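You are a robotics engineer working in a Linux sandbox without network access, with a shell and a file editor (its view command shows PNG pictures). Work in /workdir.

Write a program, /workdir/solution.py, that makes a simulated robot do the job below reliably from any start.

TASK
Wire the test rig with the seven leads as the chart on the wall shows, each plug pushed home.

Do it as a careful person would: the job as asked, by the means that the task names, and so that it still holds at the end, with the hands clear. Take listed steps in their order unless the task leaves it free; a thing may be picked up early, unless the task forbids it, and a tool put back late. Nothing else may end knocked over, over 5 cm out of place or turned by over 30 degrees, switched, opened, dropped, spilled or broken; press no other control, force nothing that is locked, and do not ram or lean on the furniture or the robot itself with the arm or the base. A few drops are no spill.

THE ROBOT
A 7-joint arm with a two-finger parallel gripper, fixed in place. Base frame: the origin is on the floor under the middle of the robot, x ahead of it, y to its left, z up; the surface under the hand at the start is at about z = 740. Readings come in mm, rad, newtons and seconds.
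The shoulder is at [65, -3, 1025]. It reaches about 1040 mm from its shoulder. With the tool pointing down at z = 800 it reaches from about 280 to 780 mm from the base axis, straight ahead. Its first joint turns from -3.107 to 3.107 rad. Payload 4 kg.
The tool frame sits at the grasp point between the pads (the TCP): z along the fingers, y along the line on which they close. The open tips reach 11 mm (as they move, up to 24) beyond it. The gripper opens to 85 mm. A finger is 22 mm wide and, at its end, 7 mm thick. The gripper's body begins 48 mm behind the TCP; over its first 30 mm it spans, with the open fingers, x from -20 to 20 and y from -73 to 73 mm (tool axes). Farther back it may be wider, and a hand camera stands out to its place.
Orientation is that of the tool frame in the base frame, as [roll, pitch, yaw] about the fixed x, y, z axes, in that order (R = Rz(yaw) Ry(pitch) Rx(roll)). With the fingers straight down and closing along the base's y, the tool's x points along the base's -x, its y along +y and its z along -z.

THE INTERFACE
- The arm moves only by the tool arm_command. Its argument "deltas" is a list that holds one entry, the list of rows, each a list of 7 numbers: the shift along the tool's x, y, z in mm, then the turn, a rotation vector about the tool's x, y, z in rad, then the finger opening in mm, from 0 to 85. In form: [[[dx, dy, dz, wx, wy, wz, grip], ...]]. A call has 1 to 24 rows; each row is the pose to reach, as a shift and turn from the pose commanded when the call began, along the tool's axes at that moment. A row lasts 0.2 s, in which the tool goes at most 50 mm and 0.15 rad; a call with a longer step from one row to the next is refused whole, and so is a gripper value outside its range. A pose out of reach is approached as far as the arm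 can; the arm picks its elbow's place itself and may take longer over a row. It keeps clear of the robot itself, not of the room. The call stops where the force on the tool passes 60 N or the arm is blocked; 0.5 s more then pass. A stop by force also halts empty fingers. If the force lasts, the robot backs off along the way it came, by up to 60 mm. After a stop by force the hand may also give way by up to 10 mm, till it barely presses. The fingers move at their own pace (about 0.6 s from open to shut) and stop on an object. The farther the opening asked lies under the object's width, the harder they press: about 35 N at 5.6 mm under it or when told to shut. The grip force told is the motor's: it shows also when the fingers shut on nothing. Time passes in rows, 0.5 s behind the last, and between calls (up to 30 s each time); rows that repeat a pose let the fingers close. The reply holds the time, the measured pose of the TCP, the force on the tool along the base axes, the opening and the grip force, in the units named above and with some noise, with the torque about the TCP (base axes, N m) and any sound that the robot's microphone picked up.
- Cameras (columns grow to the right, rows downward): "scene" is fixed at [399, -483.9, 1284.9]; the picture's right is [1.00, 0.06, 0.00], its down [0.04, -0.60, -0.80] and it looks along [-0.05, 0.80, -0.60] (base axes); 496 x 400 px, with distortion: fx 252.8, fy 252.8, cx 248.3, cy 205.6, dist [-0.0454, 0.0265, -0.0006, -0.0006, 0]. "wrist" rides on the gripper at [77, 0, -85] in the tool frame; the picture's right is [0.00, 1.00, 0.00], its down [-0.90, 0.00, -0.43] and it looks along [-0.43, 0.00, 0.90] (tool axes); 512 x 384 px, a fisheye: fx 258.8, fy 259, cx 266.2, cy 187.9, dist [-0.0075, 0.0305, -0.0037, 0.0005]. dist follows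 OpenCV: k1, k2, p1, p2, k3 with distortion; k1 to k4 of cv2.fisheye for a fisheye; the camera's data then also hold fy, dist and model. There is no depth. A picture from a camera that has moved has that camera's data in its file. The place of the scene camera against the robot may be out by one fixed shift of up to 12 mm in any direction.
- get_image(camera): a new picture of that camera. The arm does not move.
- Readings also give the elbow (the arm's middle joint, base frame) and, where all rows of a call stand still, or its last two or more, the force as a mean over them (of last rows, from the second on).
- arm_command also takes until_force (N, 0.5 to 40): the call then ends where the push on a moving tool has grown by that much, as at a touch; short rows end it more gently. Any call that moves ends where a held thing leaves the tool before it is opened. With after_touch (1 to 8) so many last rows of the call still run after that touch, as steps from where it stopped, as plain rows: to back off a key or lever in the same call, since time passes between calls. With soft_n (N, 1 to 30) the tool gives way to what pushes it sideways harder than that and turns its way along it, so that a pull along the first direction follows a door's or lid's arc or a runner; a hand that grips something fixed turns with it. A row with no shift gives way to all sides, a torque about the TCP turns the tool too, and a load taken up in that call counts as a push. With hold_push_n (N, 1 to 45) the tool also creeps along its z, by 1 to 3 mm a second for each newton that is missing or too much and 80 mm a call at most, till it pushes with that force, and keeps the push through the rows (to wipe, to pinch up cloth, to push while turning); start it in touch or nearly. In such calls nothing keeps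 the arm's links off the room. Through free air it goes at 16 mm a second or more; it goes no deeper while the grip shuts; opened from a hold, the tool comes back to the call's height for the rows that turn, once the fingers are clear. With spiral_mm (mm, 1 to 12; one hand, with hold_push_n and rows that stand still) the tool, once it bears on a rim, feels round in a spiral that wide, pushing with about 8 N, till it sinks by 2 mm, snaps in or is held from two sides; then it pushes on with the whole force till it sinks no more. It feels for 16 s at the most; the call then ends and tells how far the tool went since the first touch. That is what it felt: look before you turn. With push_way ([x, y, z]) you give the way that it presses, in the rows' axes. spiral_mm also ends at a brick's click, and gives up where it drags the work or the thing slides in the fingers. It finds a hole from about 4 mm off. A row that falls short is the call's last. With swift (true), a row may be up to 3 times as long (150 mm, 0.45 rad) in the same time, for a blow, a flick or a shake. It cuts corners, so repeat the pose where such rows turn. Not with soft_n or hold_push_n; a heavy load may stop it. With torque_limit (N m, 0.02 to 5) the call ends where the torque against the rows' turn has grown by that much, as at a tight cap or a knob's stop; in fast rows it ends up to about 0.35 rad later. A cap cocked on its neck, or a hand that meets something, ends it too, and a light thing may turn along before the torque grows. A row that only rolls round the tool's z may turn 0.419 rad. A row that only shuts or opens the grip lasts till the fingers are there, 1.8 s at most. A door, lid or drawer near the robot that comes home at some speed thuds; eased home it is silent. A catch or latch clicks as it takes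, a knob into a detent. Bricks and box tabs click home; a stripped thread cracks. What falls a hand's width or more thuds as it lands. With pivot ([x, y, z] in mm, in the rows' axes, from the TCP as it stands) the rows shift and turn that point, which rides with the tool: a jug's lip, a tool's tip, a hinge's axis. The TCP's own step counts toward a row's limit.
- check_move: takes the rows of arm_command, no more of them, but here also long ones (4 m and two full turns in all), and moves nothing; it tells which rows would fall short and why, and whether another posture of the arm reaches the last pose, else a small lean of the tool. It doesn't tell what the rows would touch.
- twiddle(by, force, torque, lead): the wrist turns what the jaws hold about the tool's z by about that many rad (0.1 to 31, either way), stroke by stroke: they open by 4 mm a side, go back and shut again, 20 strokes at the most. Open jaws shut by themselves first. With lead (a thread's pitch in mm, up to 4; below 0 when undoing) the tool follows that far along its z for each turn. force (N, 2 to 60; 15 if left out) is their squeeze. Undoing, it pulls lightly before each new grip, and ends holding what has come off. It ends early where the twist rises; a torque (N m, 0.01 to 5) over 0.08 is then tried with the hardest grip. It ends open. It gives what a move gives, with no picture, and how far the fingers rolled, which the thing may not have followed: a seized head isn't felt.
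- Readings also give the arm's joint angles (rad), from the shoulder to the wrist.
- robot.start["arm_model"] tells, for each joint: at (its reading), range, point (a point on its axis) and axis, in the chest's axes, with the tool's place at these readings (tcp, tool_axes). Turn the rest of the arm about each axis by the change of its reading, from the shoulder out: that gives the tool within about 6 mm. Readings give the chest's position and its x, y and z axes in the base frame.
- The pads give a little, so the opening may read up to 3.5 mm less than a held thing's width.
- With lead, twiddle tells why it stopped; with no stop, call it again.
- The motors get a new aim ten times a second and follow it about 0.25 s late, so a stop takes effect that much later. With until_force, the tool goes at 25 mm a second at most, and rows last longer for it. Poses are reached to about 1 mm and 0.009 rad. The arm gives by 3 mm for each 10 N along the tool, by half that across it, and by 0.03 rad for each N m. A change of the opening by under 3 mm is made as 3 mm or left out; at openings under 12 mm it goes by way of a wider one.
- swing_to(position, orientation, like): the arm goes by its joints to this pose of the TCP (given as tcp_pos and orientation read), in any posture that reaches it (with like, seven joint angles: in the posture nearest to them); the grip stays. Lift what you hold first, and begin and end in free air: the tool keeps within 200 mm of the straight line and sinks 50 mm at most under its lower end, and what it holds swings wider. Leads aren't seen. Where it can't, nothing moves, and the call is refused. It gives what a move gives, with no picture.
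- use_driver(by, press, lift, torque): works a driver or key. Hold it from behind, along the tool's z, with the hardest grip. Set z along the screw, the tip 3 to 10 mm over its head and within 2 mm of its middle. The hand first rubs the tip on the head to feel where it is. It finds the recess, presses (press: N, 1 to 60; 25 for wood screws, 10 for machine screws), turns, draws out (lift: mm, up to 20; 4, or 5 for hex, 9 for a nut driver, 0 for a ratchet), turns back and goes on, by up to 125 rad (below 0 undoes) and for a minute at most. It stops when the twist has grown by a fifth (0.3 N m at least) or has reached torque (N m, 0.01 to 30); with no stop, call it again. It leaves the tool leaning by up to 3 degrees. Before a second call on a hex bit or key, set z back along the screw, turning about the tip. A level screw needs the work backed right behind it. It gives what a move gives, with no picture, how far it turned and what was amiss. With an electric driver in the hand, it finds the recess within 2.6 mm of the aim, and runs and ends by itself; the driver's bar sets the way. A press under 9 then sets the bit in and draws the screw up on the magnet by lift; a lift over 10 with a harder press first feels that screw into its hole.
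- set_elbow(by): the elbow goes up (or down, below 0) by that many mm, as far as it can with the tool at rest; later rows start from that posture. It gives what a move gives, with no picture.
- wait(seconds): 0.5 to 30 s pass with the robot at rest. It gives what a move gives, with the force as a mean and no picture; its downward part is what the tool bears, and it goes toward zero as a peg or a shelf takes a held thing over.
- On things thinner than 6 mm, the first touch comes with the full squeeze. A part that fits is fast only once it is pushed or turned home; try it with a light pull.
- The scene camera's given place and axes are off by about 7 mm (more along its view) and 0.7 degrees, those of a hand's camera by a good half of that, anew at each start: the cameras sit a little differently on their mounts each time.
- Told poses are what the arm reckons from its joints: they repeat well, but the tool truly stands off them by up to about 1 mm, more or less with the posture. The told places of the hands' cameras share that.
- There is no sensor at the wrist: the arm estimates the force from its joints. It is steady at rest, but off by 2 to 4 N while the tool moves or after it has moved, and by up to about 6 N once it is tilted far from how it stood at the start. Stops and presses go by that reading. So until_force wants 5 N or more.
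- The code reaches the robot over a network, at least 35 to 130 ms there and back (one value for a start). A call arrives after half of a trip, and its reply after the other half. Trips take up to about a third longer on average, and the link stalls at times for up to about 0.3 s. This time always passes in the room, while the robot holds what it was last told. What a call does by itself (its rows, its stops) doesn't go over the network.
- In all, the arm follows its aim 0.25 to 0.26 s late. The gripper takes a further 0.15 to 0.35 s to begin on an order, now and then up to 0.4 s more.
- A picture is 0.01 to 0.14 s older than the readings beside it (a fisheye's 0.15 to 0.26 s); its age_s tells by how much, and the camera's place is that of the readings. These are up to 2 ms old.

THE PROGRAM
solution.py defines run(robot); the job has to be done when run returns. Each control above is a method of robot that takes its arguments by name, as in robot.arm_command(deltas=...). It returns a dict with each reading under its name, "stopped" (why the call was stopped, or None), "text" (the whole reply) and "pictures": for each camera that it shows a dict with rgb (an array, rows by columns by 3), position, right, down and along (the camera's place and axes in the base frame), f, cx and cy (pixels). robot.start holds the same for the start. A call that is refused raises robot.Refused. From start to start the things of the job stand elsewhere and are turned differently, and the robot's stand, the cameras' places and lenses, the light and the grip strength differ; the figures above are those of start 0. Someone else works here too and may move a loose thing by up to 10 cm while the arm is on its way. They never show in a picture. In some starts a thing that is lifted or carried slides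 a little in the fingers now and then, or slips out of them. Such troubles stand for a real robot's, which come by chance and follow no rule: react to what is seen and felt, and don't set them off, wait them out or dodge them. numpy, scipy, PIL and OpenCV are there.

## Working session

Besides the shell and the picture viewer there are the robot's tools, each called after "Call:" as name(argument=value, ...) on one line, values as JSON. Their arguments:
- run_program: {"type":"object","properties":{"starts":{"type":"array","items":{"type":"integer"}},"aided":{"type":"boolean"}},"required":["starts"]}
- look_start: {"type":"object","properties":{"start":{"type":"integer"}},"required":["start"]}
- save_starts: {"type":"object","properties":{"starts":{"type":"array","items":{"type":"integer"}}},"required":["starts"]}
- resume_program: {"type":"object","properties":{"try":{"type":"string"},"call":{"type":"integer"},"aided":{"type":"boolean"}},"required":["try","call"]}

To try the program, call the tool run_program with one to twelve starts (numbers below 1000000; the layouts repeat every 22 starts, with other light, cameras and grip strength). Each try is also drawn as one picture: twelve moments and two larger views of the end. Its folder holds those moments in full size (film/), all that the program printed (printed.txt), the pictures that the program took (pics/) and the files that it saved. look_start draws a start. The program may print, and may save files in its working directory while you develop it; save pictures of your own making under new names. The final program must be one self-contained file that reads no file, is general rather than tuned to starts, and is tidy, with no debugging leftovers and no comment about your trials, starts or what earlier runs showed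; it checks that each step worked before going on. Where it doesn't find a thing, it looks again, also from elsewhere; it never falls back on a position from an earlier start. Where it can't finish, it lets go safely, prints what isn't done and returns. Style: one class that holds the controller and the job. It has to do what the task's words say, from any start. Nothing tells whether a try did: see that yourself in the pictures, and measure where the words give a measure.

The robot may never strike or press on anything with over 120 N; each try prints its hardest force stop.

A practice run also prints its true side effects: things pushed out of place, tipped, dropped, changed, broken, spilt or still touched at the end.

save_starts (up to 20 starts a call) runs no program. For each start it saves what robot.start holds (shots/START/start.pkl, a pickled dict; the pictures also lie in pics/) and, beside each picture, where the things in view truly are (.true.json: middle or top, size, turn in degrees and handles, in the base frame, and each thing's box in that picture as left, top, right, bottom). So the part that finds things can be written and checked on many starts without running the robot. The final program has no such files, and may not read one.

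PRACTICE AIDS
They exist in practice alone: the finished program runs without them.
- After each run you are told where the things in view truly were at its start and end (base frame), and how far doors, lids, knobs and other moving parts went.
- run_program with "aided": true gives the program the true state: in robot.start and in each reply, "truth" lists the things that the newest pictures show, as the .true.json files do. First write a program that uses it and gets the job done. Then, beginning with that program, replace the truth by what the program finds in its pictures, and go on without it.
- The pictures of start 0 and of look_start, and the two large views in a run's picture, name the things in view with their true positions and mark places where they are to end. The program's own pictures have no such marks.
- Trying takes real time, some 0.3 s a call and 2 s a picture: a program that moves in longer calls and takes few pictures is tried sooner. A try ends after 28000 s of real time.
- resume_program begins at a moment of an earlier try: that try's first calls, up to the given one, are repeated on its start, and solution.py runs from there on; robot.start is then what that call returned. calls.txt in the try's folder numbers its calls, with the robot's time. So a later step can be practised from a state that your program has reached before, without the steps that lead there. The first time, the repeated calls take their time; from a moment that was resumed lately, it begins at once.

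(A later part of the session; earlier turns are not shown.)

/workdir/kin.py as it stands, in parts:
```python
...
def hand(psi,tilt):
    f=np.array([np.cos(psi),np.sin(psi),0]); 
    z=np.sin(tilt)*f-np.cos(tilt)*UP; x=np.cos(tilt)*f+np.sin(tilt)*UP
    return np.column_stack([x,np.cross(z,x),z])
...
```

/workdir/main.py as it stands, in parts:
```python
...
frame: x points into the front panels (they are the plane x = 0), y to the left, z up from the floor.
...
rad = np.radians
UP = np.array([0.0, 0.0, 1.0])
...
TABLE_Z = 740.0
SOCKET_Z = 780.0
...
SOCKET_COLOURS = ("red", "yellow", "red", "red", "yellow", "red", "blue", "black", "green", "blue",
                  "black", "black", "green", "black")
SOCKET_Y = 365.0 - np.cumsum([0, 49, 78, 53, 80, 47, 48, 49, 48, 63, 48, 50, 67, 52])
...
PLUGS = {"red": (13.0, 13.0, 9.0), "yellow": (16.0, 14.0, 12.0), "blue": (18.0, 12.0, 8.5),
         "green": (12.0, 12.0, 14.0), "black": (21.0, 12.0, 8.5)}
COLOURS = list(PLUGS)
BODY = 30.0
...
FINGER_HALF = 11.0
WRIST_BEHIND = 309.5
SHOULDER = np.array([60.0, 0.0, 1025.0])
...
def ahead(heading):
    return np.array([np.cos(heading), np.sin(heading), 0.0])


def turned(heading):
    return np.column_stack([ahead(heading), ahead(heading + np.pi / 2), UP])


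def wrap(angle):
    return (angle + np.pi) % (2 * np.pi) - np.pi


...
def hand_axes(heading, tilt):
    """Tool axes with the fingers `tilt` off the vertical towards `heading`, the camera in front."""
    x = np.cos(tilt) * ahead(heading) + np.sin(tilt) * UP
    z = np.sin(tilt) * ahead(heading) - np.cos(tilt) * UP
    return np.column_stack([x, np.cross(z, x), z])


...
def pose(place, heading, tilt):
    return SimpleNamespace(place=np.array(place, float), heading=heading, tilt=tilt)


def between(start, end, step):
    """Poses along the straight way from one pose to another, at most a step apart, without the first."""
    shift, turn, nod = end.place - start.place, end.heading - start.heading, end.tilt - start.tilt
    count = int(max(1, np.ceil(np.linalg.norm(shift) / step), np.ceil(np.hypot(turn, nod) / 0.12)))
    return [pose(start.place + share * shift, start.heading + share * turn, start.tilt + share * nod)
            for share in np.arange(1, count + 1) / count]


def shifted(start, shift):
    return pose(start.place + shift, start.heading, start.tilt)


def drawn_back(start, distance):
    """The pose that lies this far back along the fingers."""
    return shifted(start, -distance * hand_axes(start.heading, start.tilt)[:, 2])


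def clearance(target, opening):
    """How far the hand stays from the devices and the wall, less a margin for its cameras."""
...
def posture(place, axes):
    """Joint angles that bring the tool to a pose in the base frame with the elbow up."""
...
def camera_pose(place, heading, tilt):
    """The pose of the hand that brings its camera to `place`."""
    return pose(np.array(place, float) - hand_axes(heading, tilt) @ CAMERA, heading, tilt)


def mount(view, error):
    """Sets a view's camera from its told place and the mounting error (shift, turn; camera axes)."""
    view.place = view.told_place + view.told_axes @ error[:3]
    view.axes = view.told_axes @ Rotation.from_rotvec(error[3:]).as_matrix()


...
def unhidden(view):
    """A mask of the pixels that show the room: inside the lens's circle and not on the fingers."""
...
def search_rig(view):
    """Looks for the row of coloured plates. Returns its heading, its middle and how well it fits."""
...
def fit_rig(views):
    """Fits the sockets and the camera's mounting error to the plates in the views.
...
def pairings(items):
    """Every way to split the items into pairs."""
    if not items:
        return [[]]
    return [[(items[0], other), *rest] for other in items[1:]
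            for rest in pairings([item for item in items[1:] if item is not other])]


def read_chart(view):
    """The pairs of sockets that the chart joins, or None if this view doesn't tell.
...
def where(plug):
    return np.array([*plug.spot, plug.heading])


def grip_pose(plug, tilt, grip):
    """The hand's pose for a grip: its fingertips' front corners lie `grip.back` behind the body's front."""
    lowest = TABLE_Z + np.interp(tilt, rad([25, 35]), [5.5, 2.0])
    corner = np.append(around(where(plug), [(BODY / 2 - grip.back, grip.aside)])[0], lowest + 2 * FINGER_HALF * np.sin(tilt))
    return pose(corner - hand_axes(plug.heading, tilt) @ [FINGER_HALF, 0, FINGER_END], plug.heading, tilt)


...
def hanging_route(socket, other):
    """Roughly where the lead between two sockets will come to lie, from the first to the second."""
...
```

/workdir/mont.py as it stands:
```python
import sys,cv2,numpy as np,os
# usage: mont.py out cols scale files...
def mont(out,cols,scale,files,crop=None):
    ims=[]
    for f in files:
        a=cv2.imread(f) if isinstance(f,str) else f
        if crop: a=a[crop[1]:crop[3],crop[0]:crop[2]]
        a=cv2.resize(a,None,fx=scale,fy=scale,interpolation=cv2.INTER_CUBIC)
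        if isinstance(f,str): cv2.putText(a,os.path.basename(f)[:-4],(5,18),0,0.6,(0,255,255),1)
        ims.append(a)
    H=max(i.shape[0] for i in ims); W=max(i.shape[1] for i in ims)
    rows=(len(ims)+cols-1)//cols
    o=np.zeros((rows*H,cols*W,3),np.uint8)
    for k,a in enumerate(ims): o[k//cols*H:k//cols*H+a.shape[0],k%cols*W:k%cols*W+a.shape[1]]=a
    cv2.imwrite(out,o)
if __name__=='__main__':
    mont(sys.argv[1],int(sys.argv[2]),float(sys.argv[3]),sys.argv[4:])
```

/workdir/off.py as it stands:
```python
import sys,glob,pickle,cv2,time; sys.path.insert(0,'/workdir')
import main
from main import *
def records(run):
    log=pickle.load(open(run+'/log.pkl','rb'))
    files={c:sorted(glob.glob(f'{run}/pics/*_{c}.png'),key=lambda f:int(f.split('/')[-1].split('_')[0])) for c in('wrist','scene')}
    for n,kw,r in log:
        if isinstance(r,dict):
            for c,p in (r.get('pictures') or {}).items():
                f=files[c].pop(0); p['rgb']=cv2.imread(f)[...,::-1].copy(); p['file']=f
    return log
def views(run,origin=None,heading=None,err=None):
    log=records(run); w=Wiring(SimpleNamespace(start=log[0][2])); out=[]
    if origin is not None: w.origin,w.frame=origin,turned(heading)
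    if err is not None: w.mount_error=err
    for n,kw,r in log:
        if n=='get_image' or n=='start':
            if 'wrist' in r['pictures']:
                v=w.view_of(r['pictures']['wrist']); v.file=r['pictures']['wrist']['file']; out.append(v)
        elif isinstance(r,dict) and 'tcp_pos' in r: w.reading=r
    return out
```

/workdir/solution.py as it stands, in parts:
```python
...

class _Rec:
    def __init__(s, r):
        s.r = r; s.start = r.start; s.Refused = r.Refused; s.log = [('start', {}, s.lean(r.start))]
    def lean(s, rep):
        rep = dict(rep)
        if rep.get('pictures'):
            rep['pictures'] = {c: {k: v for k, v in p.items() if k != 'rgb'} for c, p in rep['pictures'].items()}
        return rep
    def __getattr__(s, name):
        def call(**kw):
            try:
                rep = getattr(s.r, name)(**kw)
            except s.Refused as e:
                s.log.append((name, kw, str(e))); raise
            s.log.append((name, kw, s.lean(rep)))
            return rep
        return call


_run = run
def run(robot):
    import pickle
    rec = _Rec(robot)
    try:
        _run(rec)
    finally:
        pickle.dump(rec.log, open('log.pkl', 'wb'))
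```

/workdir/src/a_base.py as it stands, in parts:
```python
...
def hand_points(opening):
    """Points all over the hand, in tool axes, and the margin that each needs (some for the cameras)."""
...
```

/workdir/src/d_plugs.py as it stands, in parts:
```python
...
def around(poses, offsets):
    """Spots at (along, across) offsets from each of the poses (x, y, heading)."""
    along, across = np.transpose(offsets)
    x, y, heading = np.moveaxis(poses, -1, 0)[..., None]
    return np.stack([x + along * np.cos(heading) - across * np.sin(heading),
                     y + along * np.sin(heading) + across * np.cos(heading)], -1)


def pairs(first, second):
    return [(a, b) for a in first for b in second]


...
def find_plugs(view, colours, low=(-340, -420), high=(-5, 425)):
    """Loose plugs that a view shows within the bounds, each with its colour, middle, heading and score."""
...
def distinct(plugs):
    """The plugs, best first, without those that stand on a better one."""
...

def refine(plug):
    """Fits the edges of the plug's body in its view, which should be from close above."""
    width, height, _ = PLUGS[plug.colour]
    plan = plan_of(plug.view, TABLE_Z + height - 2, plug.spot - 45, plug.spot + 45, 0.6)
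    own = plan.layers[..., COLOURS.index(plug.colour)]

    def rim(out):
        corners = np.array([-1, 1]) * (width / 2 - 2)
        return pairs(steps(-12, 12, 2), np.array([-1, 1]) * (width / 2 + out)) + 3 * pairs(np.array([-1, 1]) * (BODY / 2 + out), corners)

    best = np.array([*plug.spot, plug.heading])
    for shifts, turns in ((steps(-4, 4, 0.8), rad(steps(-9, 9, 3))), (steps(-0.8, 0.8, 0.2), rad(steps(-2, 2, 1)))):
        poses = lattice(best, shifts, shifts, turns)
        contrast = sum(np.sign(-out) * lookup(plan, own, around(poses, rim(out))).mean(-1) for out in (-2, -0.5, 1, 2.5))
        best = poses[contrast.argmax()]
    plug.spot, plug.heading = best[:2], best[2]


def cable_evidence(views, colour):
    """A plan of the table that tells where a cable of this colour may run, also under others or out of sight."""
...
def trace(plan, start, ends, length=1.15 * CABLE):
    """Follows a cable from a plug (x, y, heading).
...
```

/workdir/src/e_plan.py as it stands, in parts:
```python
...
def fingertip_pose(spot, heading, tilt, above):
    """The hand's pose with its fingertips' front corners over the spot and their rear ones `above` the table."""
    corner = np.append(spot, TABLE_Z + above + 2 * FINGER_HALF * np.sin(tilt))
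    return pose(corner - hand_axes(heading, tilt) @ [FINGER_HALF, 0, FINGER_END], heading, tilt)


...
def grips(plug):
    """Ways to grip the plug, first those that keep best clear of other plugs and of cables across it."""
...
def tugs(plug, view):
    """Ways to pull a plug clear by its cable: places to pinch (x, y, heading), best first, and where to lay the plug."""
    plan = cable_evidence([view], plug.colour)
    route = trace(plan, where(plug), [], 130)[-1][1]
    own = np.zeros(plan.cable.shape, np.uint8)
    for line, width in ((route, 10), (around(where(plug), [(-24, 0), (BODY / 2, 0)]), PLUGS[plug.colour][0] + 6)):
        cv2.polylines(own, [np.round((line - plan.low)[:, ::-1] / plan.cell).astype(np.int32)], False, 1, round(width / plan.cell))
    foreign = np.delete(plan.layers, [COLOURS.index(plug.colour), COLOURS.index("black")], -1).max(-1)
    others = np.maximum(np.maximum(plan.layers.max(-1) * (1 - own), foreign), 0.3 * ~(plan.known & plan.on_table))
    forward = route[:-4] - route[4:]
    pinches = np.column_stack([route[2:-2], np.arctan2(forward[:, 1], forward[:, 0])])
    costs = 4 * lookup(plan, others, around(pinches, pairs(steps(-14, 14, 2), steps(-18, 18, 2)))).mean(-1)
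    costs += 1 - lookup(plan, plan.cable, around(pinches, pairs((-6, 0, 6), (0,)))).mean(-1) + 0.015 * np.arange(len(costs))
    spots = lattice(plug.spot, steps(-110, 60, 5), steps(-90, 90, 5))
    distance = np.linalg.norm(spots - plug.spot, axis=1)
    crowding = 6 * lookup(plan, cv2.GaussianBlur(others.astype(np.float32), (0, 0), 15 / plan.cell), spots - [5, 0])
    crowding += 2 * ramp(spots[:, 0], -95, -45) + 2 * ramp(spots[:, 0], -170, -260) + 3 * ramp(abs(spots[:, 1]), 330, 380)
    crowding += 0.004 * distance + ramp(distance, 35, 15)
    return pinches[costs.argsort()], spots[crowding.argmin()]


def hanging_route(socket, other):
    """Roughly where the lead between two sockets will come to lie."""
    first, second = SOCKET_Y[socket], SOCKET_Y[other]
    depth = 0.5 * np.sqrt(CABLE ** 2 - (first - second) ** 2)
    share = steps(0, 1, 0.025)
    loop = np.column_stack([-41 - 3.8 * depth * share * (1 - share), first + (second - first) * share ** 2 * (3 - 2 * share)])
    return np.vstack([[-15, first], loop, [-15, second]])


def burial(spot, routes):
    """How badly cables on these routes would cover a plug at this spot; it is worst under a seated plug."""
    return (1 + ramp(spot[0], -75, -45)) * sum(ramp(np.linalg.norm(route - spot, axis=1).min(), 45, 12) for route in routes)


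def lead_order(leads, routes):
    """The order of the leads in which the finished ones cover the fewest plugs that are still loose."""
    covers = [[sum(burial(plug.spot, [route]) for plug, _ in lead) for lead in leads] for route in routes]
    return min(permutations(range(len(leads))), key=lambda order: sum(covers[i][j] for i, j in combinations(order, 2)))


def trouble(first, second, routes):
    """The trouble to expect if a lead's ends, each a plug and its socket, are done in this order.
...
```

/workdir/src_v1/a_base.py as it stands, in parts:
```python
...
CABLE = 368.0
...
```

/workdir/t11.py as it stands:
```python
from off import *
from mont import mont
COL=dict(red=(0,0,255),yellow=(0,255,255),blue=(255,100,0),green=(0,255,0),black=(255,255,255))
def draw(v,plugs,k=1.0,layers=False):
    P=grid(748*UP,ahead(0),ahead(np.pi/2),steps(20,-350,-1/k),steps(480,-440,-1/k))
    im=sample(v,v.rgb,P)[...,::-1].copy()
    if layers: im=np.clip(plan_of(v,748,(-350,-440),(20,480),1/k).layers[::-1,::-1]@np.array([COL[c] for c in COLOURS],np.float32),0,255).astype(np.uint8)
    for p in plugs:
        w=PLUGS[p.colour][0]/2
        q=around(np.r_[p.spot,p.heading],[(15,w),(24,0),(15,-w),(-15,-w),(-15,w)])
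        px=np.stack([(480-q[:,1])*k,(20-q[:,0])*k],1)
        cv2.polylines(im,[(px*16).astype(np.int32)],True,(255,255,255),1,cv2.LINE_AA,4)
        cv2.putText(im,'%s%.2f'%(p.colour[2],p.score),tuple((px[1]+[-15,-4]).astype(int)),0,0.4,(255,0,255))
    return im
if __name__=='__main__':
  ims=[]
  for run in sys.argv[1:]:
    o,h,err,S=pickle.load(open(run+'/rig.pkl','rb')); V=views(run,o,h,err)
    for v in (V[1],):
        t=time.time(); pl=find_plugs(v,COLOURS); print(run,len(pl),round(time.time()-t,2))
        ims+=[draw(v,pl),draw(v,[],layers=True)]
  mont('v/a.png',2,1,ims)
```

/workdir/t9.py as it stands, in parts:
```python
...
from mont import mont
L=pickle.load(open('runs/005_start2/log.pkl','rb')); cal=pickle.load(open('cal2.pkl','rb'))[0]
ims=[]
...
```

View /workdir/v/a.png

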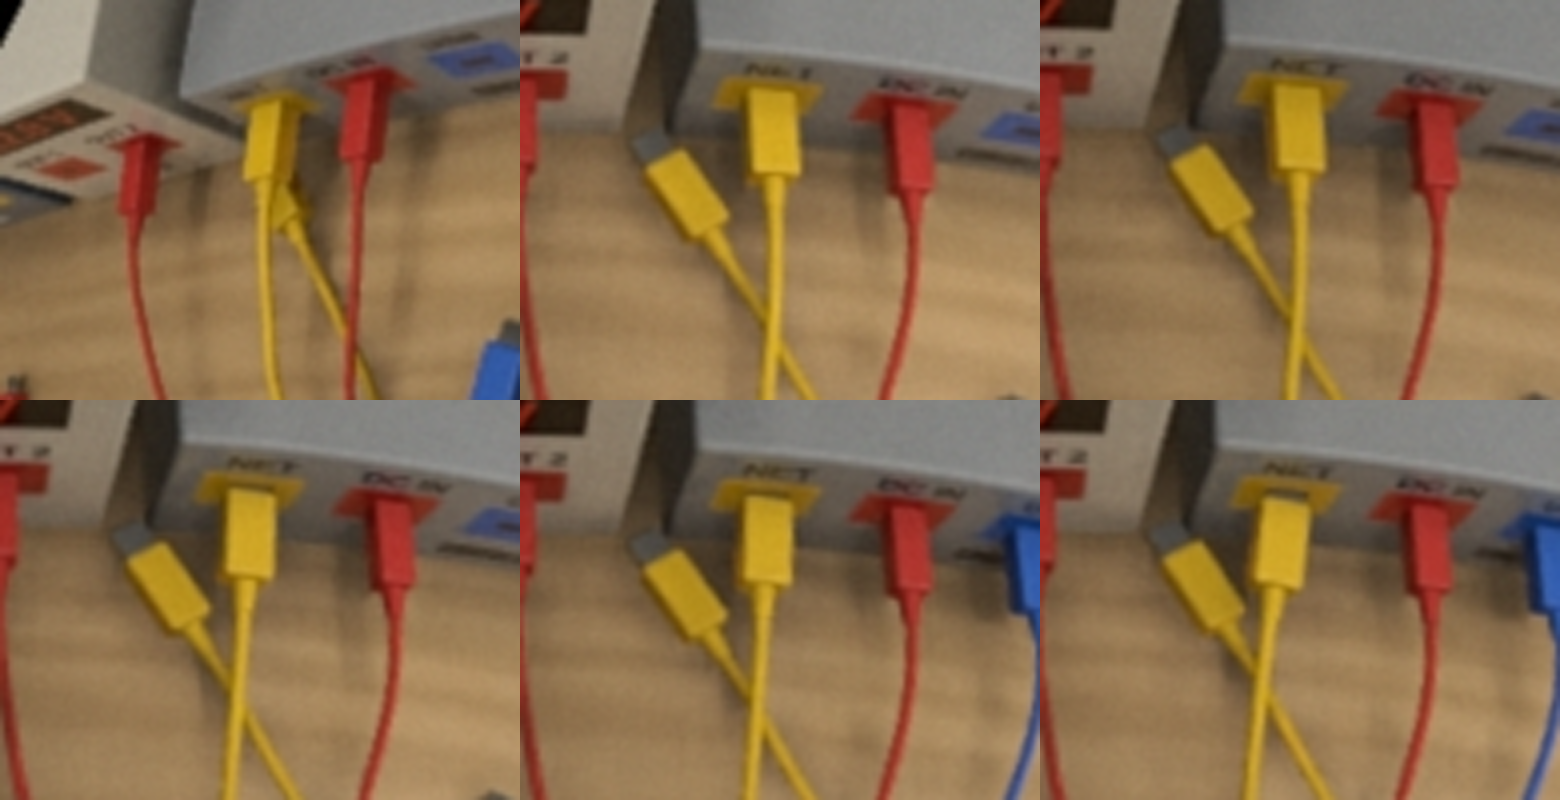

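```bash
cd /workdir && cat > src/z_ctrl.py <<'E'
class Wiring:
    """The controller and the job."""

    def __init__(self, robot):
        self.robot = robot
        self.reading = robot.start
        self.origin, self.frame = np.zeros(3), np.eye(3)
        self.mount_error = np.zeros(6)
        self.opening = 85.0
        self.heard = ""
        self.at = None
        self.aim_place, self.aim_axes = self.measured()
        self.sockets, self.links = None, []
        self.seated = set()
        self.loose = []
        self.phantoms = []
        self.held = None
        self.tries = np.zeros(len(SOCKET_Y))

    # ------------------------------------------------------------ moving and looking

    def measured(self):
        """Place and axes of the tool in the working frame."""
        axes = Rotation.from_euler("xyz", self.reading["orientation"]).as_matrix()
        return (np.array(self.reading["tcp_pos"]) - self.origin) @ self.frame, self.frame.T @ axes

    def force(self):
        return np.array(self.reading.get("mean force", self.reading["contact_force"])) @ self.frame

    def set_frame(self, origin, heading):
        """Moves the working frame to this origin and heading, both given in the present one."""
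        axes = turned(heading)
        self.origin, self.frame = self.origin + self.frame @ origin, self.frame @ axes
        self.aim_place, self.aim_axes = (self.aim_place - origin) @ axes, axes.T @ self.aim_axes
        self.at = pose(self.aim_place, wrap(self.at.heading - heading), self.at.tilt)

    def in_base(self, target):
        return self.origin + self.frame @ target.place, self.frame @ hand_axes(target.heading, target.tilt)

    def possible(self, targets, opening):
        """Whether the arm reaches all these poses, with room for the hand."""
        for target in targets:
            place, axes = self.in_base(target)
            reach = np.linalg.norm(place - WRIST_BEHIND * axes[:, 2] - SHOULDER)
            if not 255 < reach < 715 or abs(target.heading) > rad(105) or clearance(target, opening, self.seated) < 2.5:
                return False
        return True

    def swing(self, target):
        """Goes by the joints to a pose in free air, with the elbow up and the wrist untwisted."""
        place, axes = self.in_base(target)
        self.reading = self.robot.swing_to(position=place.tolist(), like=posture(place, axes).tolist(),
                                           orientation=Rotation.from_matrix(axes).as_euler("xyz").tolist())
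        self.at, self.aim_place, self.aim_axes = target, target.place, hand_axes(target.heading, target.tilt)

    def move(self, *targets, opening=None, step=48.0, rest=0, **options):
        """Goes through the poses in straight lines. Returns False if it was stopped or fell short.

        If there are rows of rest at the end, the fingers move only then.
        """
        path = [point for start, end in zip((self.at, *targets), targets) for point in between(start, end, step)]
        openings = [self.opening if opening is None or rest else opening] * len(path)
        self.opening = self.opening if opening is None else opening
        path = list(zip(path, openings)) + [(path[-1], self.opening)] * rest
        for first in range(0, len(path), 24):
            part = path[first:first + 24]
            rows = [[*(point.place - self.aim_place) @ self.aim_axes,
                     *Rotation.from_matrix(self.aim_axes.T @ hand_axes(point.heading, point.tilt)).as_rotvec(),
                     width] for point, width in part]
            self.reading = self.robot.arm_command(deltas=[np.array(rows).tolist()], **options)
            self.heard += "".join(line for line in self.reading["text"].split("\n") if line.startswith("heard"))
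            if self.reading["stopped"] or "out of reach" in self.reading["text"]:
                self.resync()
                self.say("halted", self.at.place.round(), self.reading["stopped"], [l for l in self.reading["text"].split("\n") if "reach" in l])
                return False
            self.at = part[-1][0]
            self.aim_place, self.aim_axes = self.at.place, hand_axes(self.at.heading, self.at.tilt)
        return True

    def resync(self):
        """Takes the measured pose for the commanded one, as the robot does after a stop."""
        self.aim_place, self.aim_axes = self.measured()
        self.at = pose(self.aim_place, np.arctan2(self.aim_axes[0, 1], -self.aim_axes[1, 1]),
                       np.arctan2(self.aim_axes[2, 0], -self.aim_axes[2, 2]))

    def travel(self, target, opening=None, **options):
        """Goes to a pose through free air, by a way that keeps the hand off the devices."""
        widest = max(self.opening, opening or 0)
        back = [[shifted(end, [min(0, x - end.place[0]), 0, 0]) for end in (self.at, target)] for x in (-110, -170)]
        over = [shifted(end, max(0, 960 - end.place[2]) * UP) for end in (self.at, target)]
        for route in ([], *back, over):
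            points = [point for start, end in zip((self.at, *route), (*route, target)) for point in between(start, end, 20)]
            gaps = [clearance(point, widest) for point in (self.at, *points)]
            if min(gaps) >= min(12, gaps[0] - 0.5, gaps[-1] - 0.5):
                break
        if not self.move(*route, target, opening=opening, **options):
            raise RuntimeError("the arm could not go where it should")

    def view_of(self, picture, hide=()):
        left, _, right = np.linalg.svd(np.column_stack([picture["right"], picture["down"], picture["along"]]))
        tcp, tool = self.measured()
        view = SimpleNamespace(
            rgb=picture["rgb"], focal=np.array([picture["f"], picture["fy"]]), dist=list(picture["dist"]),
            centre=np.array([picture["cx"], picture["cy"]]), tcp=tcp, tool=tool, opening=self.reading["width"],
            told_place=(np.array(picture["position"]) - self.origin) @ self.frame, told_axes=self.frame.T @ left @ right)
        mount(view, self.mount_error)
        view.clear = unhidden(view, hide)
        return view

    def look(self, target=None, opening=None):
        """Goes to the pose, if any, comes to rest and takes a picture with the hand's camera."""
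        if target:
            self.travel(target, opening, rest=2)
        return self.view_of(self.robot.get_image(camera="wrist")["pictures"]["wrist"], self.seated)

    def overlook(self, y, x=-160.0):
        """Takes a picture from high above the table, and there brings a twisted arm back into its usual posture."""
        target = camera_pose([x, y, 1085], 0, rad(20))
        self.travel(target, 0, rest=2)
        twist = self.reading["joint angles"] - posture(*self.in_base(target))
        if max(abs(twist[[0, 2]]).max() / 2, abs(twist[4:]).max()) > 0.6:
            self.swing(target)
        return self.look()

    def say(self, *words):
        print(f"{self.reading['time']:.0f}", *words)

    # ------------------------------------------------------------ getting to know the rig

    def find_rig(self):
        """Finds the rig, measures its sockets and calibrates the hand's camera on them."""
        middle = search_rig(self.view_of(self.reading["pictures"]["wrist"]))[1]
        towards = np.arctan2(middle[1], middle[0])
        for azimuth in (towards, towards + 0.4, towards - 0.4, 0.0, 0.8, -0.8, 1.6, -1.6):
            self.origin, self.frame = np.zeros(3), np.eye(3)
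            self.swing(camera_pose(430 * ahead(azimuth) + 1110 * UP, azimuth, rad(25)))
            heading, middle, score = search_rig(self.look())
            if score < 3:
                continue
            self.set_frame(middle - SOCKET_Z * UP, heading)
            views = []
            for y in (290, 100, -100, -290):
                views.append(self.overlook(y))
                views += [self.look(camera_pose([0, y, 965] - 125 * ahead(yaw), yaw, rad(30))) for yaw in rad([28, -28])]
            rig = fit_rig(views)
            self.say("rig", rig.mount_error[:3].round(1), rig.seen, round(rig.misfit, 2))
            if (rig.seen > 1).sum() >= 11 and rig.misfit < 0.5:
                self.set_frame(rig.origin, rig.heading)
                self.mount_error, self.sockets = rig.mount_error, rig.sockets
                return
            self.overlook(0)
        raise RuntimeError("the rig was not found")

    def find_links(self):
        """Reads from the chart which sockets belong together."""
        self.overlook(0)
        for x, y, z in ((-30, 0, 1150), (-10, 60, 1180), (-10, -60, 1180), (10, 0, 1150)):
            self.links = read_chart(self.look(camera_pose([x, y, z], 0, rad(68))))
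            if self.links:
                return
        raise RuntimeError("the chart could not be read")

    # ------------------------------------------------------------ choosing what to do next

    def partner(self, socket):
        return next(sum(link) - socket for link in self.links if socket in link)

    def open_sockets(self, colour):
        return [k for k, own in enumerate(SOCKET_COLOURS) if own == colour and k not in self.seated]

    def survey(self, colours):
        """Finds the loose plugs of these colours: where they were last seen, else from more places. Returns the views."""
        stations = [(y, -160) for y in np.copysign(1, self.at.place[1]) * np.array([270, 0, -270])]
        known = [plug.spot[1] for plug in self.loose if plug.colour in colours]
        first = [(y, x) for y, x in stations if not known or min(abs(y - np.array(known))) <= 140]
        others = [station for station in stations if station not in first] + [(-370, -120), (-135, -220), (135, -220), (370, -120)]
        wanted = {colour: len(self.open_sockets(colour)) for colour in colours}
        views, found = [], []
        for y, x in first + others:
            views.append(self.overlook(y, x))
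            found = distinct(found + [plug for plug in find_plugs(views[-1], colours)
                                      if not any(same_plug(plug, phantom) for phantom in self.phantoms)])
            plugs = [plug for colour in colours for plug in [p for p in found if p.colour == colour][:wanted[colour]]]
            if len(views) >= len(first) and sum(plug.score > 1.1 for plug in plugs) == sum(wanted.values()):
                break
        self.loose = plugs + [plug for plug in self.loose if plug.colour not in colours]
        self.say("survey", len(views), " ".join("%s(%d,%d,%d,%.1f)" % (p.colour[:3], *p.spot, np.degrees(p.heading), p.score) for p in plugs))
        return views

    def leads(self, views, colour):
        """The unfinished leads of a colour, each as a list of its loose ends: a plug and the socket for it."""
        plugs = [plug for plug in self.loose if plug.colour == colour]
        free = self.open_sockets(colour)
        if len(plugs) < len(free):
            return []
        begun = [k for k in free if self.partner(k) in self.seated]
        ends = [where(plug) for plug in plugs] + [np.array([-BODY / 2, SOCKET_Y[self.partner(k)], 0]) for k in begun]
        costs = np.zeros((len(ends), len(ends)))
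        if len(ends) > 2:
            plan = cable_evidence(views, colour)
            costs = np.array([[cost for cost, _ in trace(plan, end, ends)[:-1]] for end in ends])
            costs = np.minimum(costs, costs.T) + [[0.03 * np.linalg.norm((a - b)[:2]) + 2 * abs(wrap(a[2] - b[2])) for a in ends] for b in ends]
            costs[len(plugs):, len(plugs):] = np.inf
            self.say("pairs", colour, sorted(round(min(999, sum(costs[pair] for pair in option))) for option in pairings(list(range(len(ends))))))
        joined = min(pairings(list(range(len(ends)))), key=lambda option: sum(costs[pair] for pair in option))
        leads = [[(plugs[i], begun[j - len(plugs)])] for i, j in joined if j >= len(plugs)]
        whole = sorted(([plugs[i], plugs[j]] for i, j in joined if j < len(plugs)), key=lambda lead: -lead[0].spot[1] - lead[1].spot[1])
        for (first, second), link in zip(whole, [link for link in self.links if set(link) <= set(free)]):
            left = ahead(first.heading + np.pi / 2) + ahead(second.heading + np.pi / 2)
            leads.append(list(zip((first, second) if (first.spot - second.spot) @ left[:2] > 0 else (second, first), link)))
        return leads

    def next_end(self):
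        """The plug and socket to do next. A begun lead is finished first, unless it keeps giving trouble."""
        free = [k for k in range(len(SOCKET_Y)) if k not in self.seated]
        begun = [k for k in free if self.partner(k) in self.seated and self.tries[k] < 4]
        colours = [colour for colour in COLOURS if any(SOCKET_COLOURS[k] == colour for k in begun or free)]
        views = self.survey(colours)
        leads = [lead for colour in colours for lead in self.leads(views, colour)]
        if not leads:
            self.tries[begun] += 2
            self.phantoms = []
            raise RuntimeError("a loose plug was not found")
        rank = [(max(self.tries[socket] // 4 for _, socket in lead), len(lead)) for lead in leads]
        leads = [lead for lead, own in zip(leads, rank) if own == min(rank)]
        lead = leads[lead_order(leads, [hanging_route(lead[0][1], self.partner(lead[0][1])) for lead in leads])[0]]
        finished = [hanging_route(*link) for link in self.links if set(link) <= self.seated]
        if len(lead) == 2 and trouble(*lead[::-1], finished) + self.tries[lead[1][1]] / 4 < trouble(*lead, finished) + self.tries[lead[0][1]] / 4:
            return lead[1]
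        return lead[0]

    # ------------------------------------------------------------ handling a plug

    def holding(self, front, heading):
        """The hand's pose that brings the middle of the held plug's front to this place."""
        return pose(front - hand_axes(heading, self.held.tilt) @ self.held.front, heading, self.held.tilt)

    def held_front(self):
        place, axes = self.measured()
        return place + axes @ self.held.front

    def find_again(self, plug, view):
        """The plug as this view shows it, or None."""
        near = [other for other in find_plugs(view, [plug.colour], plug.spot - 25, plug.spot + 25) if same_plug(plug, other)]
        return refine(near[0]) if near else None

    def reach_down(self, target, opening):
        """Comes in along the fingers, the last of the way by feel. Returns whether the hand got there."""
        self.move(drawn_back(target, 16), opening=opening, step=20)
        self.move(target, until_force=10)
        return np.linalg.norm(self.measured()[0] - target.place) < 3

    def let_go(self, opening):
        self.move(self.at, opening=opening, rest=3)
        self.held = None
        self.move(drawn_back(self.at, 75), step=30)

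    def pick(self, plug, tilt, grip):
        """Grips the plug and lifts it. Returns False, with the hand empty and clear, if that fails."""
        width, height, _ = PLUGS[plug.colour]
        if self.reach_down(grip_pose(plug, tilt, grip.back, grip.aside), grip.opening):
            self.move(self.at, opening=0, rest=3)
            place, axes = self.measured()
            front = np.append(around(where(plug), [(BODY / 2, 0)])[0], TABLE_Z + height / 2)
            self.held = SimpleNamespace(plug=plug, tilt=tilt, front=(front - place) @ axes * [1, 0, 1])
            self.say("gripped", self.reading["width"], self.reading["finger_force"], self.held.front.round(1))
            self.look()
            if abs(self.reading["width"] - width) < 1.5:
                back = -18 * ahead(plug.heading)
                self.move(shifted(self.at, back + 8 * UP), shifted(self.at, back + 60 * UP), step=20)
                return True
        self.let_go(grip.opening)
        return False

    def put_back(self):
        """Lays the held plug down where it came from."""
        plug = self.held.plug
        width, height, _ = PLUGS[plug.colour]
        front = np.append(around(where(plug), [(BODY / 2 - 18, 0)])[0], TABLE_Z + height / 2 + 0.5)
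        target = self.holding(front, plug.heading)
        self.move(shifted(self.at, [-25, 0, 20]), step=20)
        self.travel(shifted(target, 60 * UP), step=25)
        self.move(shifted(target, 14 * UP), step=20)
        self.move(target, until_force=6)
        self.let_go(width + 10)

    def tug(self, plug):
        """Pinches the plug's cable and draws the plug out to a free place."""
        view = self.overlook(plug.spot[1] - 50 * np.sin(plug.heading), np.clip(plug.spot[0] - 70 * np.cos(plug.heading), -220, -90))
        plug = self.find_again(plug, view) or plug
        pinches, goal = tugs(plug, view)
        for (x, y, along), tilt in pairs(pinches, rad([10, 25, 35])):
            heading = along if abs(along) < rad(100) else wrap(along + np.pi)
            target = fingertip_pose(np.array([x, y]) + FINGER_HALF * ahead(heading)[:2], heading, tilt, 0.4)
            turn = -np.clip(wrap(plug.heading), heading - rad(90), heading + rad(90))
            lever = np.append(plug.spot, 0) - target.place * [1, 1, 0]
            final = pose(np.append(goal, target.place[2] + 3) - turned(turn) @ lever, heading + turn, tilt)
            if self.possible([drawn_back(end, distance) for end in (target, final) for distance in (0, 25, 75)], 18):
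                break
        else:
            raise RuntimeError("there is no way to get at a plug")
        self.say("tug", plug.spot.round(), "pinch", np.round([x, y, np.degrees(along), np.degrees(tilt)]), "goal", goal.round())
        self.travel(drawn_back(target, 75), 18, rest=1)
        self.look()
        if self.reach_down(target, 18):
            self.move(self.at, opening=0, rest=3)
            self.say("pinched", self.reading["width"])
            self.look()
            back = -35 * ahead(along)
            if self.reading["width"] > 1 and self.move(shifted(self.at, back + 4 * UP), shifted(self.at, back + 30 * UP),
                                                       shifted(final, 27 * UP), shifted(final, 10 * UP), step=15):
                self.move(final, until_force=8)
                plug.spot = goal
        self.let_go(18)
        self.phantoms = []

    def push(self, socket, offset):
        """Pushes the held plug at the socket. Returns whether it snapped home."""
        tip = PLUGS[self.held.plug.colour][2]
        mouth = self.sockets[socket] + [-tip, *offset]
        self.move(self.holding(mouth - [6, 0, 0], 0), step=10, rest=2)
        mouth = mouth + np.clip(mouth - self.held_front(), -1.5, 1.5) * [0, 1, 1]
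        idle, self.heard = self.force(), ""
        for travel in np.arange(tip + 2, 60, 6):
            going = self.move(self.holding(mouth + [travel, 0, 0], 0), step=4, rest=2)
            depth, load = self.held_front()[0] - mouth[0], idle[0] - self.force()[0]
            self.say("  push", offset, travel, round(depth, 1), (idle - self.force()).round(), self.reading["width"], self.heard)
            if "snap" in self.heard:
                self.move(self.holding(mouth + [min(depth, tip), 0, 0], 0), step=8)
                return True
            if not going or load > 50 or (depth < 1 and load > 13) or depth > tip + 5:
                break
        self.move(self.holding(mouth - [6, 0, 0], 0), step=10)
        return False

    def plug_in(self, socket):
        """Carries the held plug to its socket and pushes it home. Returns whether that worked."""
        width, _, tip = PLUGS[self.held.plug.colour]
        self.travel(self.holding(self.sockets[socket] + [-tip - 25, 0, 20], 0), step=25, rest=2)
        self.look()
        for offset in ((0, 0), (0, 2.5), (0, -2.5), (2.5, 0), (-2.5, 0), (0, -5), (0, 5)):
            if self.reading["width"] < width - 2:
                self.say("lost the plug")
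                self.let_go(width + 10)
                return False
            if self.push(socket, offset):
                self.let_go(width + 10)
                return True
        self.put_back()
        return False

    def tilts_for(self, socket):
        """The tilts of the hand at which it has room to push a plug home in this socket."""
        plug = SimpleNamespace(spot=np.array([-BODY / 2, SOCKET_Y[socket]]), heading=0.0)
        homes = [shifted(grip_pose(plug, tilt), (SOCKET_Z - TABLE_Z - 6) * UP) for tilt in rad([15, 25, 35, 45])]
        return [home.tilt for home in homes if self.possible([home, drawn_back(home, 75)], PLUGS[SOCKET_COLOURS[socket]][0] + 10)]

    def grip_for(self, plug, tilt):
        """The best grip at this tilt for which the hand has room, or None."""
        for grip in grips(plug):
            target = grip_pose(plug, tilt, grip.back, grip.aside)
            lifted = shifted(target, 30 * UP - 18 * ahead(plug.heading))
            if self.possible([target, drawn_back(target, 15), drawn_back(target, 30), drawn_back(target, 70), lifted], grip.opening):
                return grip
        return None

    def serve(self, plug, socket):
        """Brings a plug to its socket, or else does something towards that. Returns whether it is home."""
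        opening = PLUGS[plug.colour][0] + 14
        tilt = next((tilt for tilt in self.tilts_for(socket)
                     if self.possible([drawn_back(grip_pose(plug, tilt), 70)], opening) and self.grip_for(plug, tilt)), None)
        self.say("== socket", socket, plug.colour, "tilt", tilt and round(np.degrees(tilt)))
        if tilt:
            seen = self.find_again(plug, self.look(drawn_back(grip_pose(plug, tilt), 70), opening))
            if not seen:
                self.say("not there")
                self.phantoms.append(plug)
                return False
            plug, grip = seen, self.grip_for(seen, tilt)
            self.say("plug", plug.spot.round(1), round(np.degrees(plug.heading)), grip and [round(float(v), 2) for v in vars(grip).values()])
            if grip and grip.blocked < 1.0 + self.tries[socket] and self.pick(plug, tilt, grip):
                return self.plug_in(socket)
        self.tug(plug)
        return False

    def recover(self):
        """After a move went wrong: lets go and draws the hand up and away."""
        self.let_go(max(self.reading["width"] + 10, 20))
        self.move(shifted(self.at, [min(0, -150 - self.at.place[0]), 0, max(0, 980 - self.at.place[2])]), step=30)
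        self.swing(camera_pose([-160, np.clip(self.at.place[1], -270, 270), 1085], 0, rad(20)))

    def work(self):
        self.find_rig()
        self.find_links()
        for _ in range(30):
            if len(self.seated) == len(SOCKET_Y):
                break
            try:
                plug, socket = self.next_end()
                if self.serve(plug, socket):
                    self.seated.add(socket)
                    self.loose.remove(plug)
                    self.phantoms = []
                else:
                    self.tries[socket] += 1
            except RuntimeError as error:
                print(error)
                self.recover()
        self.overlook(self.at.place[1])
        for y in np.copysign(1, self.at.place[1]) * np.array([300, 150, 0, -150, -300]):
            self.look(camera_pose([-35, y - 10, 990], 0, rad(20)))
        for y in (-270, 0, 270):
            self.overlook(y)
        print("seated", sorted(self.seated))


def run(robot):
    Wiring(robot).work()
E
python3 - <<'E'
def sub(f,a,b,n=1):
    s=open(f).read(); assert a in s,(f,a); open(f,'w').write(s.replace(a,b,n))
f='/workdir/src/d_plugs.py'
sub(f,'''    plug.spot, plug.heading = best[:2], best[2]
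''','''    plug.spot, plug.heading = best[:2], wrap(best[2])
    return plug
''')
sub(f,'def refine(plug):','''def same_plug(plug, other):
    return (plug.colour == other.colour and np.linalg.norm(plug.spot - other.spot) < 15
            and abs(wrap(plug.heading - other.heading)) < 0.5)


def refine(plug):''')
sub('/workdir/src/z_ctrl.py','self.loose.remove(plug)','self.loose = [other for other in self.loose if other is not plug]')
E
cat > build.py <<'E'
import glob,sys,re,pickle
code=''.join(open(f).read() for f in sorted(glob.glob('/workdir/src/[a-z]_*.py')))
open('/workdir/main.py','w').write(code)
REC='''

class _Rec:
    def __init__(s, r):
        s.r = r; s.start = r.start; s.Refused = r.Refused; s.log = [('start', {}, s.lean(r.start))]; s.w = None
    def lean(s, rep):
        rep = dict(rep)
        if rep.get('pictures'):
            rep['pictures'] = {c: {k: v for k, v in p.items() if k != 'rgb'} for c, p in rep['pictures'].items()}
        w = getattr(s, '__dict__').get('w')
        if w is not None:
            rep['state'] = dict(origin=w.origin.tolist(), frame=w.frame.tolist(), mount_error=w.mount_error.tolist(),
                                sockets=None if w.sockets is None else w.sockets.tolist(), links=w.links, seated=sorted(w.seated), opening=float(w.opening))
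        return rep
    def __getattr__(s, name):
        def call(**kw):
            try:
                rep = getattr(s.r, name)(**kw)
            except s.Refused as e:
                s.log.append((name, kw, str(e))); raise
            s.log.append((name, kw, s.lean(rep)))
            return rep
        return call


_STATE = %s
def run(robot):
    import pickle
    rec = _Rec(robot)
    try:
        w = rec.w = Wiring(rec)
        if _STATE:
            for k, v in _STATE.items():
                setattr(w, k, set(v) if k == 'seated' else v if k in ('links', 'opening') else np.array(v))
            w.resync()
            w.find_rig = w.find_links = lambda: None
        %s
    finally:
        pickle.dump(rec.log, open('log.pkl', 'wb'))
'''
state=None; act='w.work()'
if 'resume' in sys.argv:
    i=sys.argv.index('resume'); log=pickle.load(open(sys.argv[i+1]+'/log.pkl','rb')); state=log[int(sys.argv[i+2])+1][2]['state']
    print(state['seated'])
if 'act' in sys.argv:
    act=open(sys.argv[sys.argv.index('act')+1]).read().replace('\n','\n        ')
if 'final' in sys.argv:
    code=re.sub(r'    def say\(self, \*words\):\n.*\n\n','',code)
    code=re.sub(r'^ *self\.say\(.*\n','',code,flags=re.M)
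    code=re.sub(r'^.*# DEV\n','',code,flags=re.M)
    open('/workdir/solution.py','w').write(code)
else:
    open('/workdir/solution.py','w').write(code+REC%(repr(state),act))
E
python3 build.py && cat > t17.py <<'E'
from t11 import *
run='runs/010_start2'
log=records(run)
# recover the frame of run 010 by refitting
w=Wiring(SimpleNamespace(start=log[0][2])); w.origin=np.array([585,-63.3,0.]); 
V=views(run,w.origin,0.0)
rig=fit_rig(V[2:14]); print(rig.origin,rig.heading,rig.misfit)
V=views(run,w.origin+rig.origin,rig.heading,rig.mount_error)
pickle.dump(V,open('v10.pkl','wb'))
byn={v.file.split('/')[-1][:3]:v for v in V}
ims=[]
for n in ('526','522'):
    v=byn[n]; im=draw(v,[],1.0)
    for link in [(0,2),(1,4),(3,5),(6,9),(7,10),(8,12),(11,13)]:
        r=hanging_route(*link); P=np.column_stack([r,np.interp(r[:,0],[-140,-41],[743,780])])
        P=v.place+(P-v.place)*((748-v.place[2])/(P[:,2]-v.place[2]))[:,None]
        cv2.polylines(im,[np.stack([480-P[:,1],20-P[:,0]],1).astype(np.int32)],False,(255,0,255),1)
    ims.append(im)
mont('v/a.png',1,1.5,ims)
t=time.time(); print(clearance(pose([-60,0,800],0,0.3),30,range(14))); t=time.time(); clearance(pose([-60,0,800],0,0.3),30,range(14)); print(time.time()-t,len(hand_points(30)[0]))
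E
python3 t17.py
```

```text
[-0.05248492 -0.13856066  0.        ] -0.00030867333555148257 0.1487134280681346
4.664781845741388
0.0009932518005371094 1254
```

View /workdir/v/a.png

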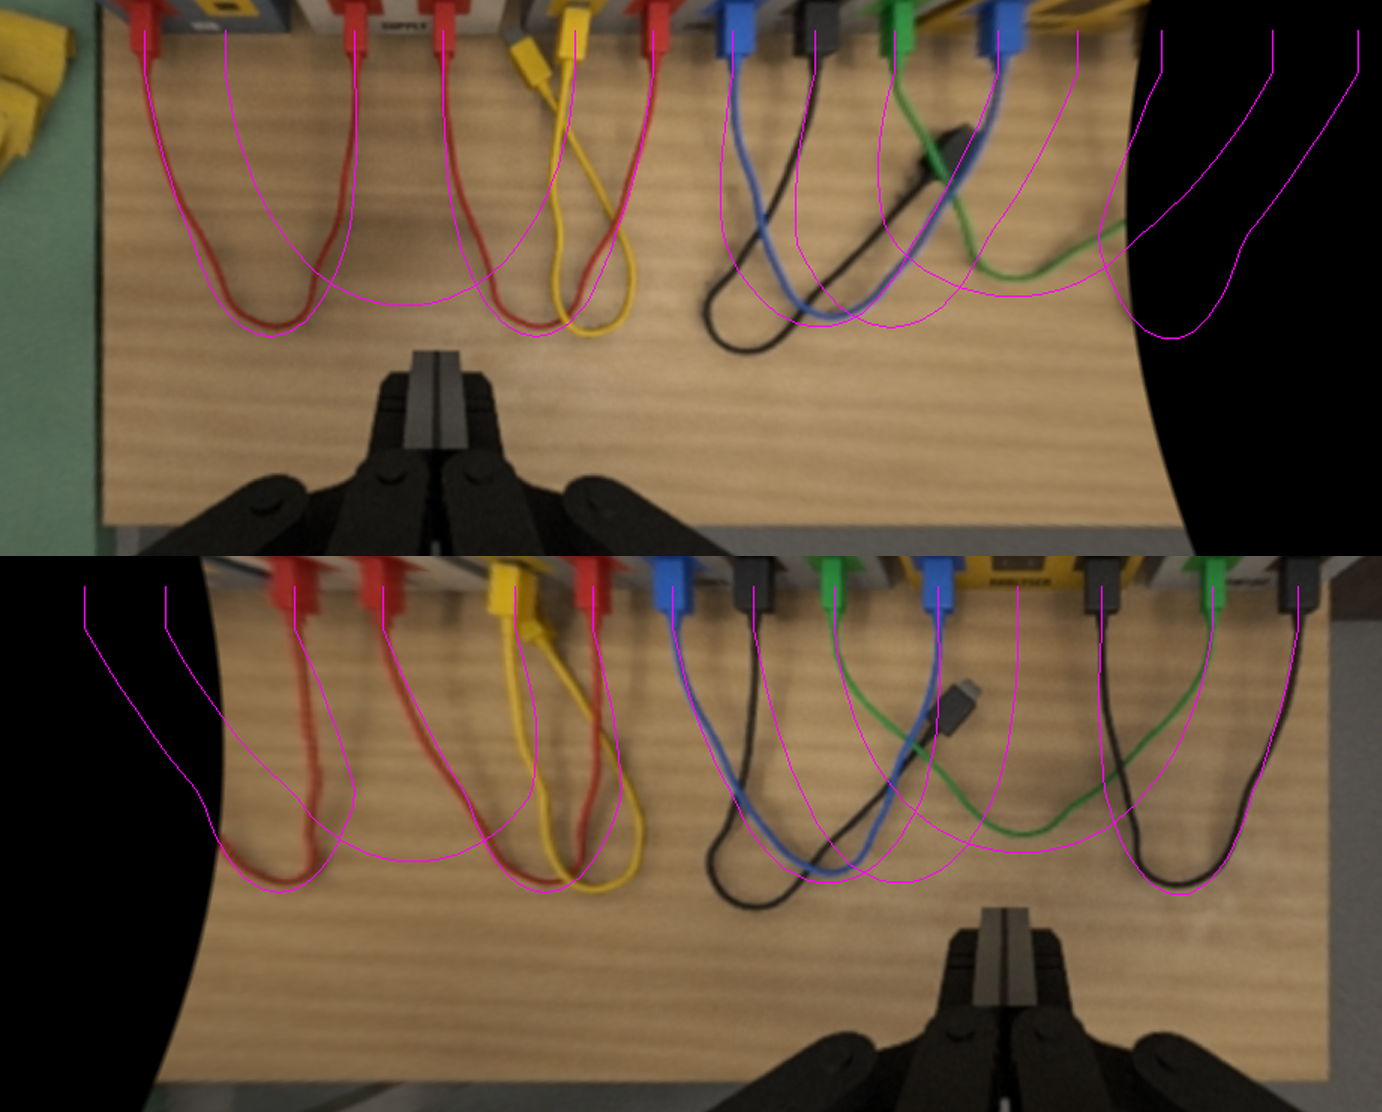

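```bash
cd /workdir && python3 - <<'E'
f='/workdir/src/e_plan.py'
s=open(f).read()
i=s.index('    depth = 0.5 * np.sqrt(CABLE'); j=s.index('def burial')
s=s[:i]+'''    apex = -37 - 0.5 * np.sqrt((CABLE - 30) ** 2 - (first - second) ** 2)
    middle, side = (first + second) / 2, np.copysign(17, first - second)
    corners = np.array([[-15, first], [-60, first], [apex, middle + side], [apex, middle - side], [-60, second], [-15, second]])
    return np.linspace(corners[:-1], corners[1:], 15).reshape(-1, 2)


'''+s[j:]
open(f,'w').write(s)
E
python3 build.py && cat > t18.py <<'E'
from t11 import *
V=pickle.load(open('v10.pkl','rb')); byn={v.file.split('/')[-1][:3]:v for v in V}
ims=[]
for n,col,seated,k in (('226','yellow',[0,2,3,4,5],0),('361','blue',[0,2,3,4,5,6,8,11,12],0),('361','black',[0,2,3,4,5,6,8,11,12],0),('522','black',[0,2,3,4,5,6,7,8,9,11,12,13],0)):
    v=byn[n]; v.clear=unhidden(v,seated)
    pl=find_plugs(v,[col]); print([(p.spot.round(),round(p.score,2)) for p in pl])
    t=time.time(); pinches,goal=tugs(pl[k],v); print(time.time()-t,pinches[:3].round(1),goal)
    im=draw(v,pl,1.0)
    for q in pinches[:1]:
        c=around(q,[(11,16),(11,-16),(-11,-16),(-11,16)]); cv2.polylines(im,[np.stack([480-c[:,1],20-c[:,0]],1).astype(np.int32)],True,(255,0,255),1)
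    cv2.circle(im,(int(480-goal[1]),int(20-goal[0])),15,(255,255,0),1)
    ims.append(im)
mont('v/a.png',2,1,ims)
E
python3 t18.py
```

```text
[(array([-25., 126.]), np.float64(1.48)), (array([-82.,  98.]), np.float64(0.67)), (array([-182.,  103.]), np.float64(0.64))]
0.09055089950561523 [[-71.1  98.    0.5]
 [-76.3  95.    0.5]
 [-65.9 101.    0.5]] [-95. 136.]
[(array([-87., -68.]), np.float64(1.48)), (array([-188.,   89.]), np.float64(0.81))]
0.09148311614990234 [[-116.7  -46.9   -0.5]
 [-121.9  -43.9   -0.6]
 [-126.9  -40.6   -0.6]] [-97.  -32.5]
[(array([ -46., -388.]), np.float64(1.47)), (array([-102., -138.]), np.float64(1.35)), (array([-84., -93.]), np.float64(1.17))]
0.08103227615356445 [[ -76.5 -368.4   -0.6]
 [ -81.4 -364.9   -0.6]
 [ -86.4 -361.6   -0.6]] [-101.5 -328.5]
[(array([ -82., -154.]), np.float64(1.36))]
0.08767271041870117 [[-166.1  -77.7   -0.8]
 [-162.   -82.1   -0.8]
 [-170.2  -73.3   -0.8]] [ -97. -189.]
```

View /workdir/v/a.png

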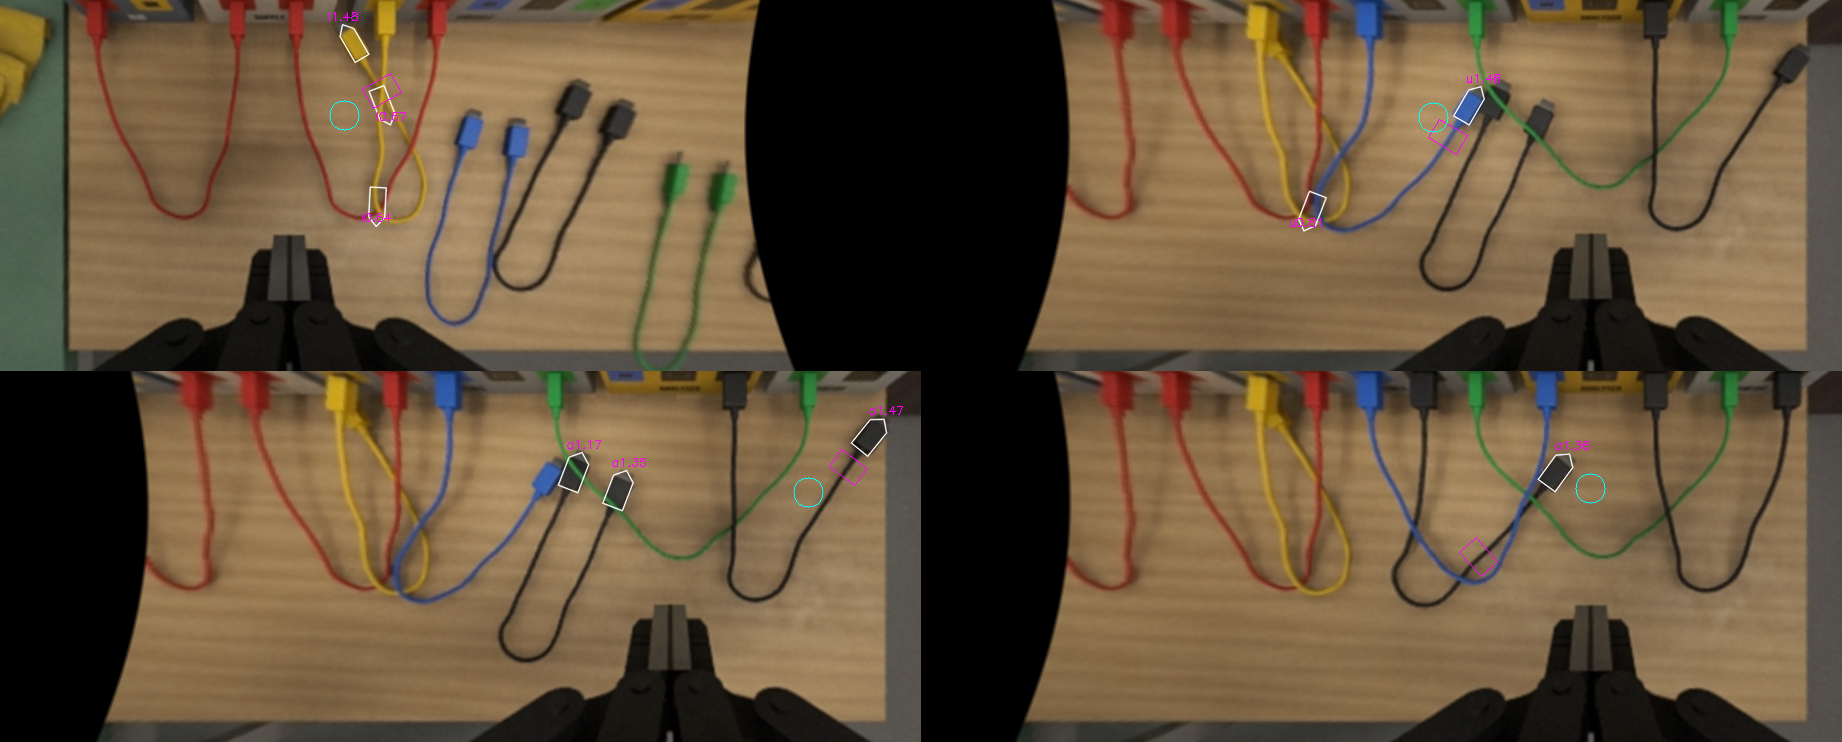

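```bash
cd /workdir && sed -i 's/costs = 4 \* lookup(plan, others/costs = 10 * lookup(plan, others/; s/((route, 10), /((route, 8), /' src/e_plan.py && python3 build.py && python3 t18.py | head -5
```

```text
[(array([-25., 126.]), np.float64(1.48)), (array([-82.,  98.]), np.float64(0.67)), (array([-182.,  103.]), np.float64(0.64))]
0.09901618957519531 [[-107.5   77.     0.5]
 [-102.3   80.     0.5]
 [-139.8   61.1    0.4]] [-95. 136.]
[(array([-87., -68.]), np.float64(1.48)), (array([-188.,   89.]), np.float64(0.81))]
```

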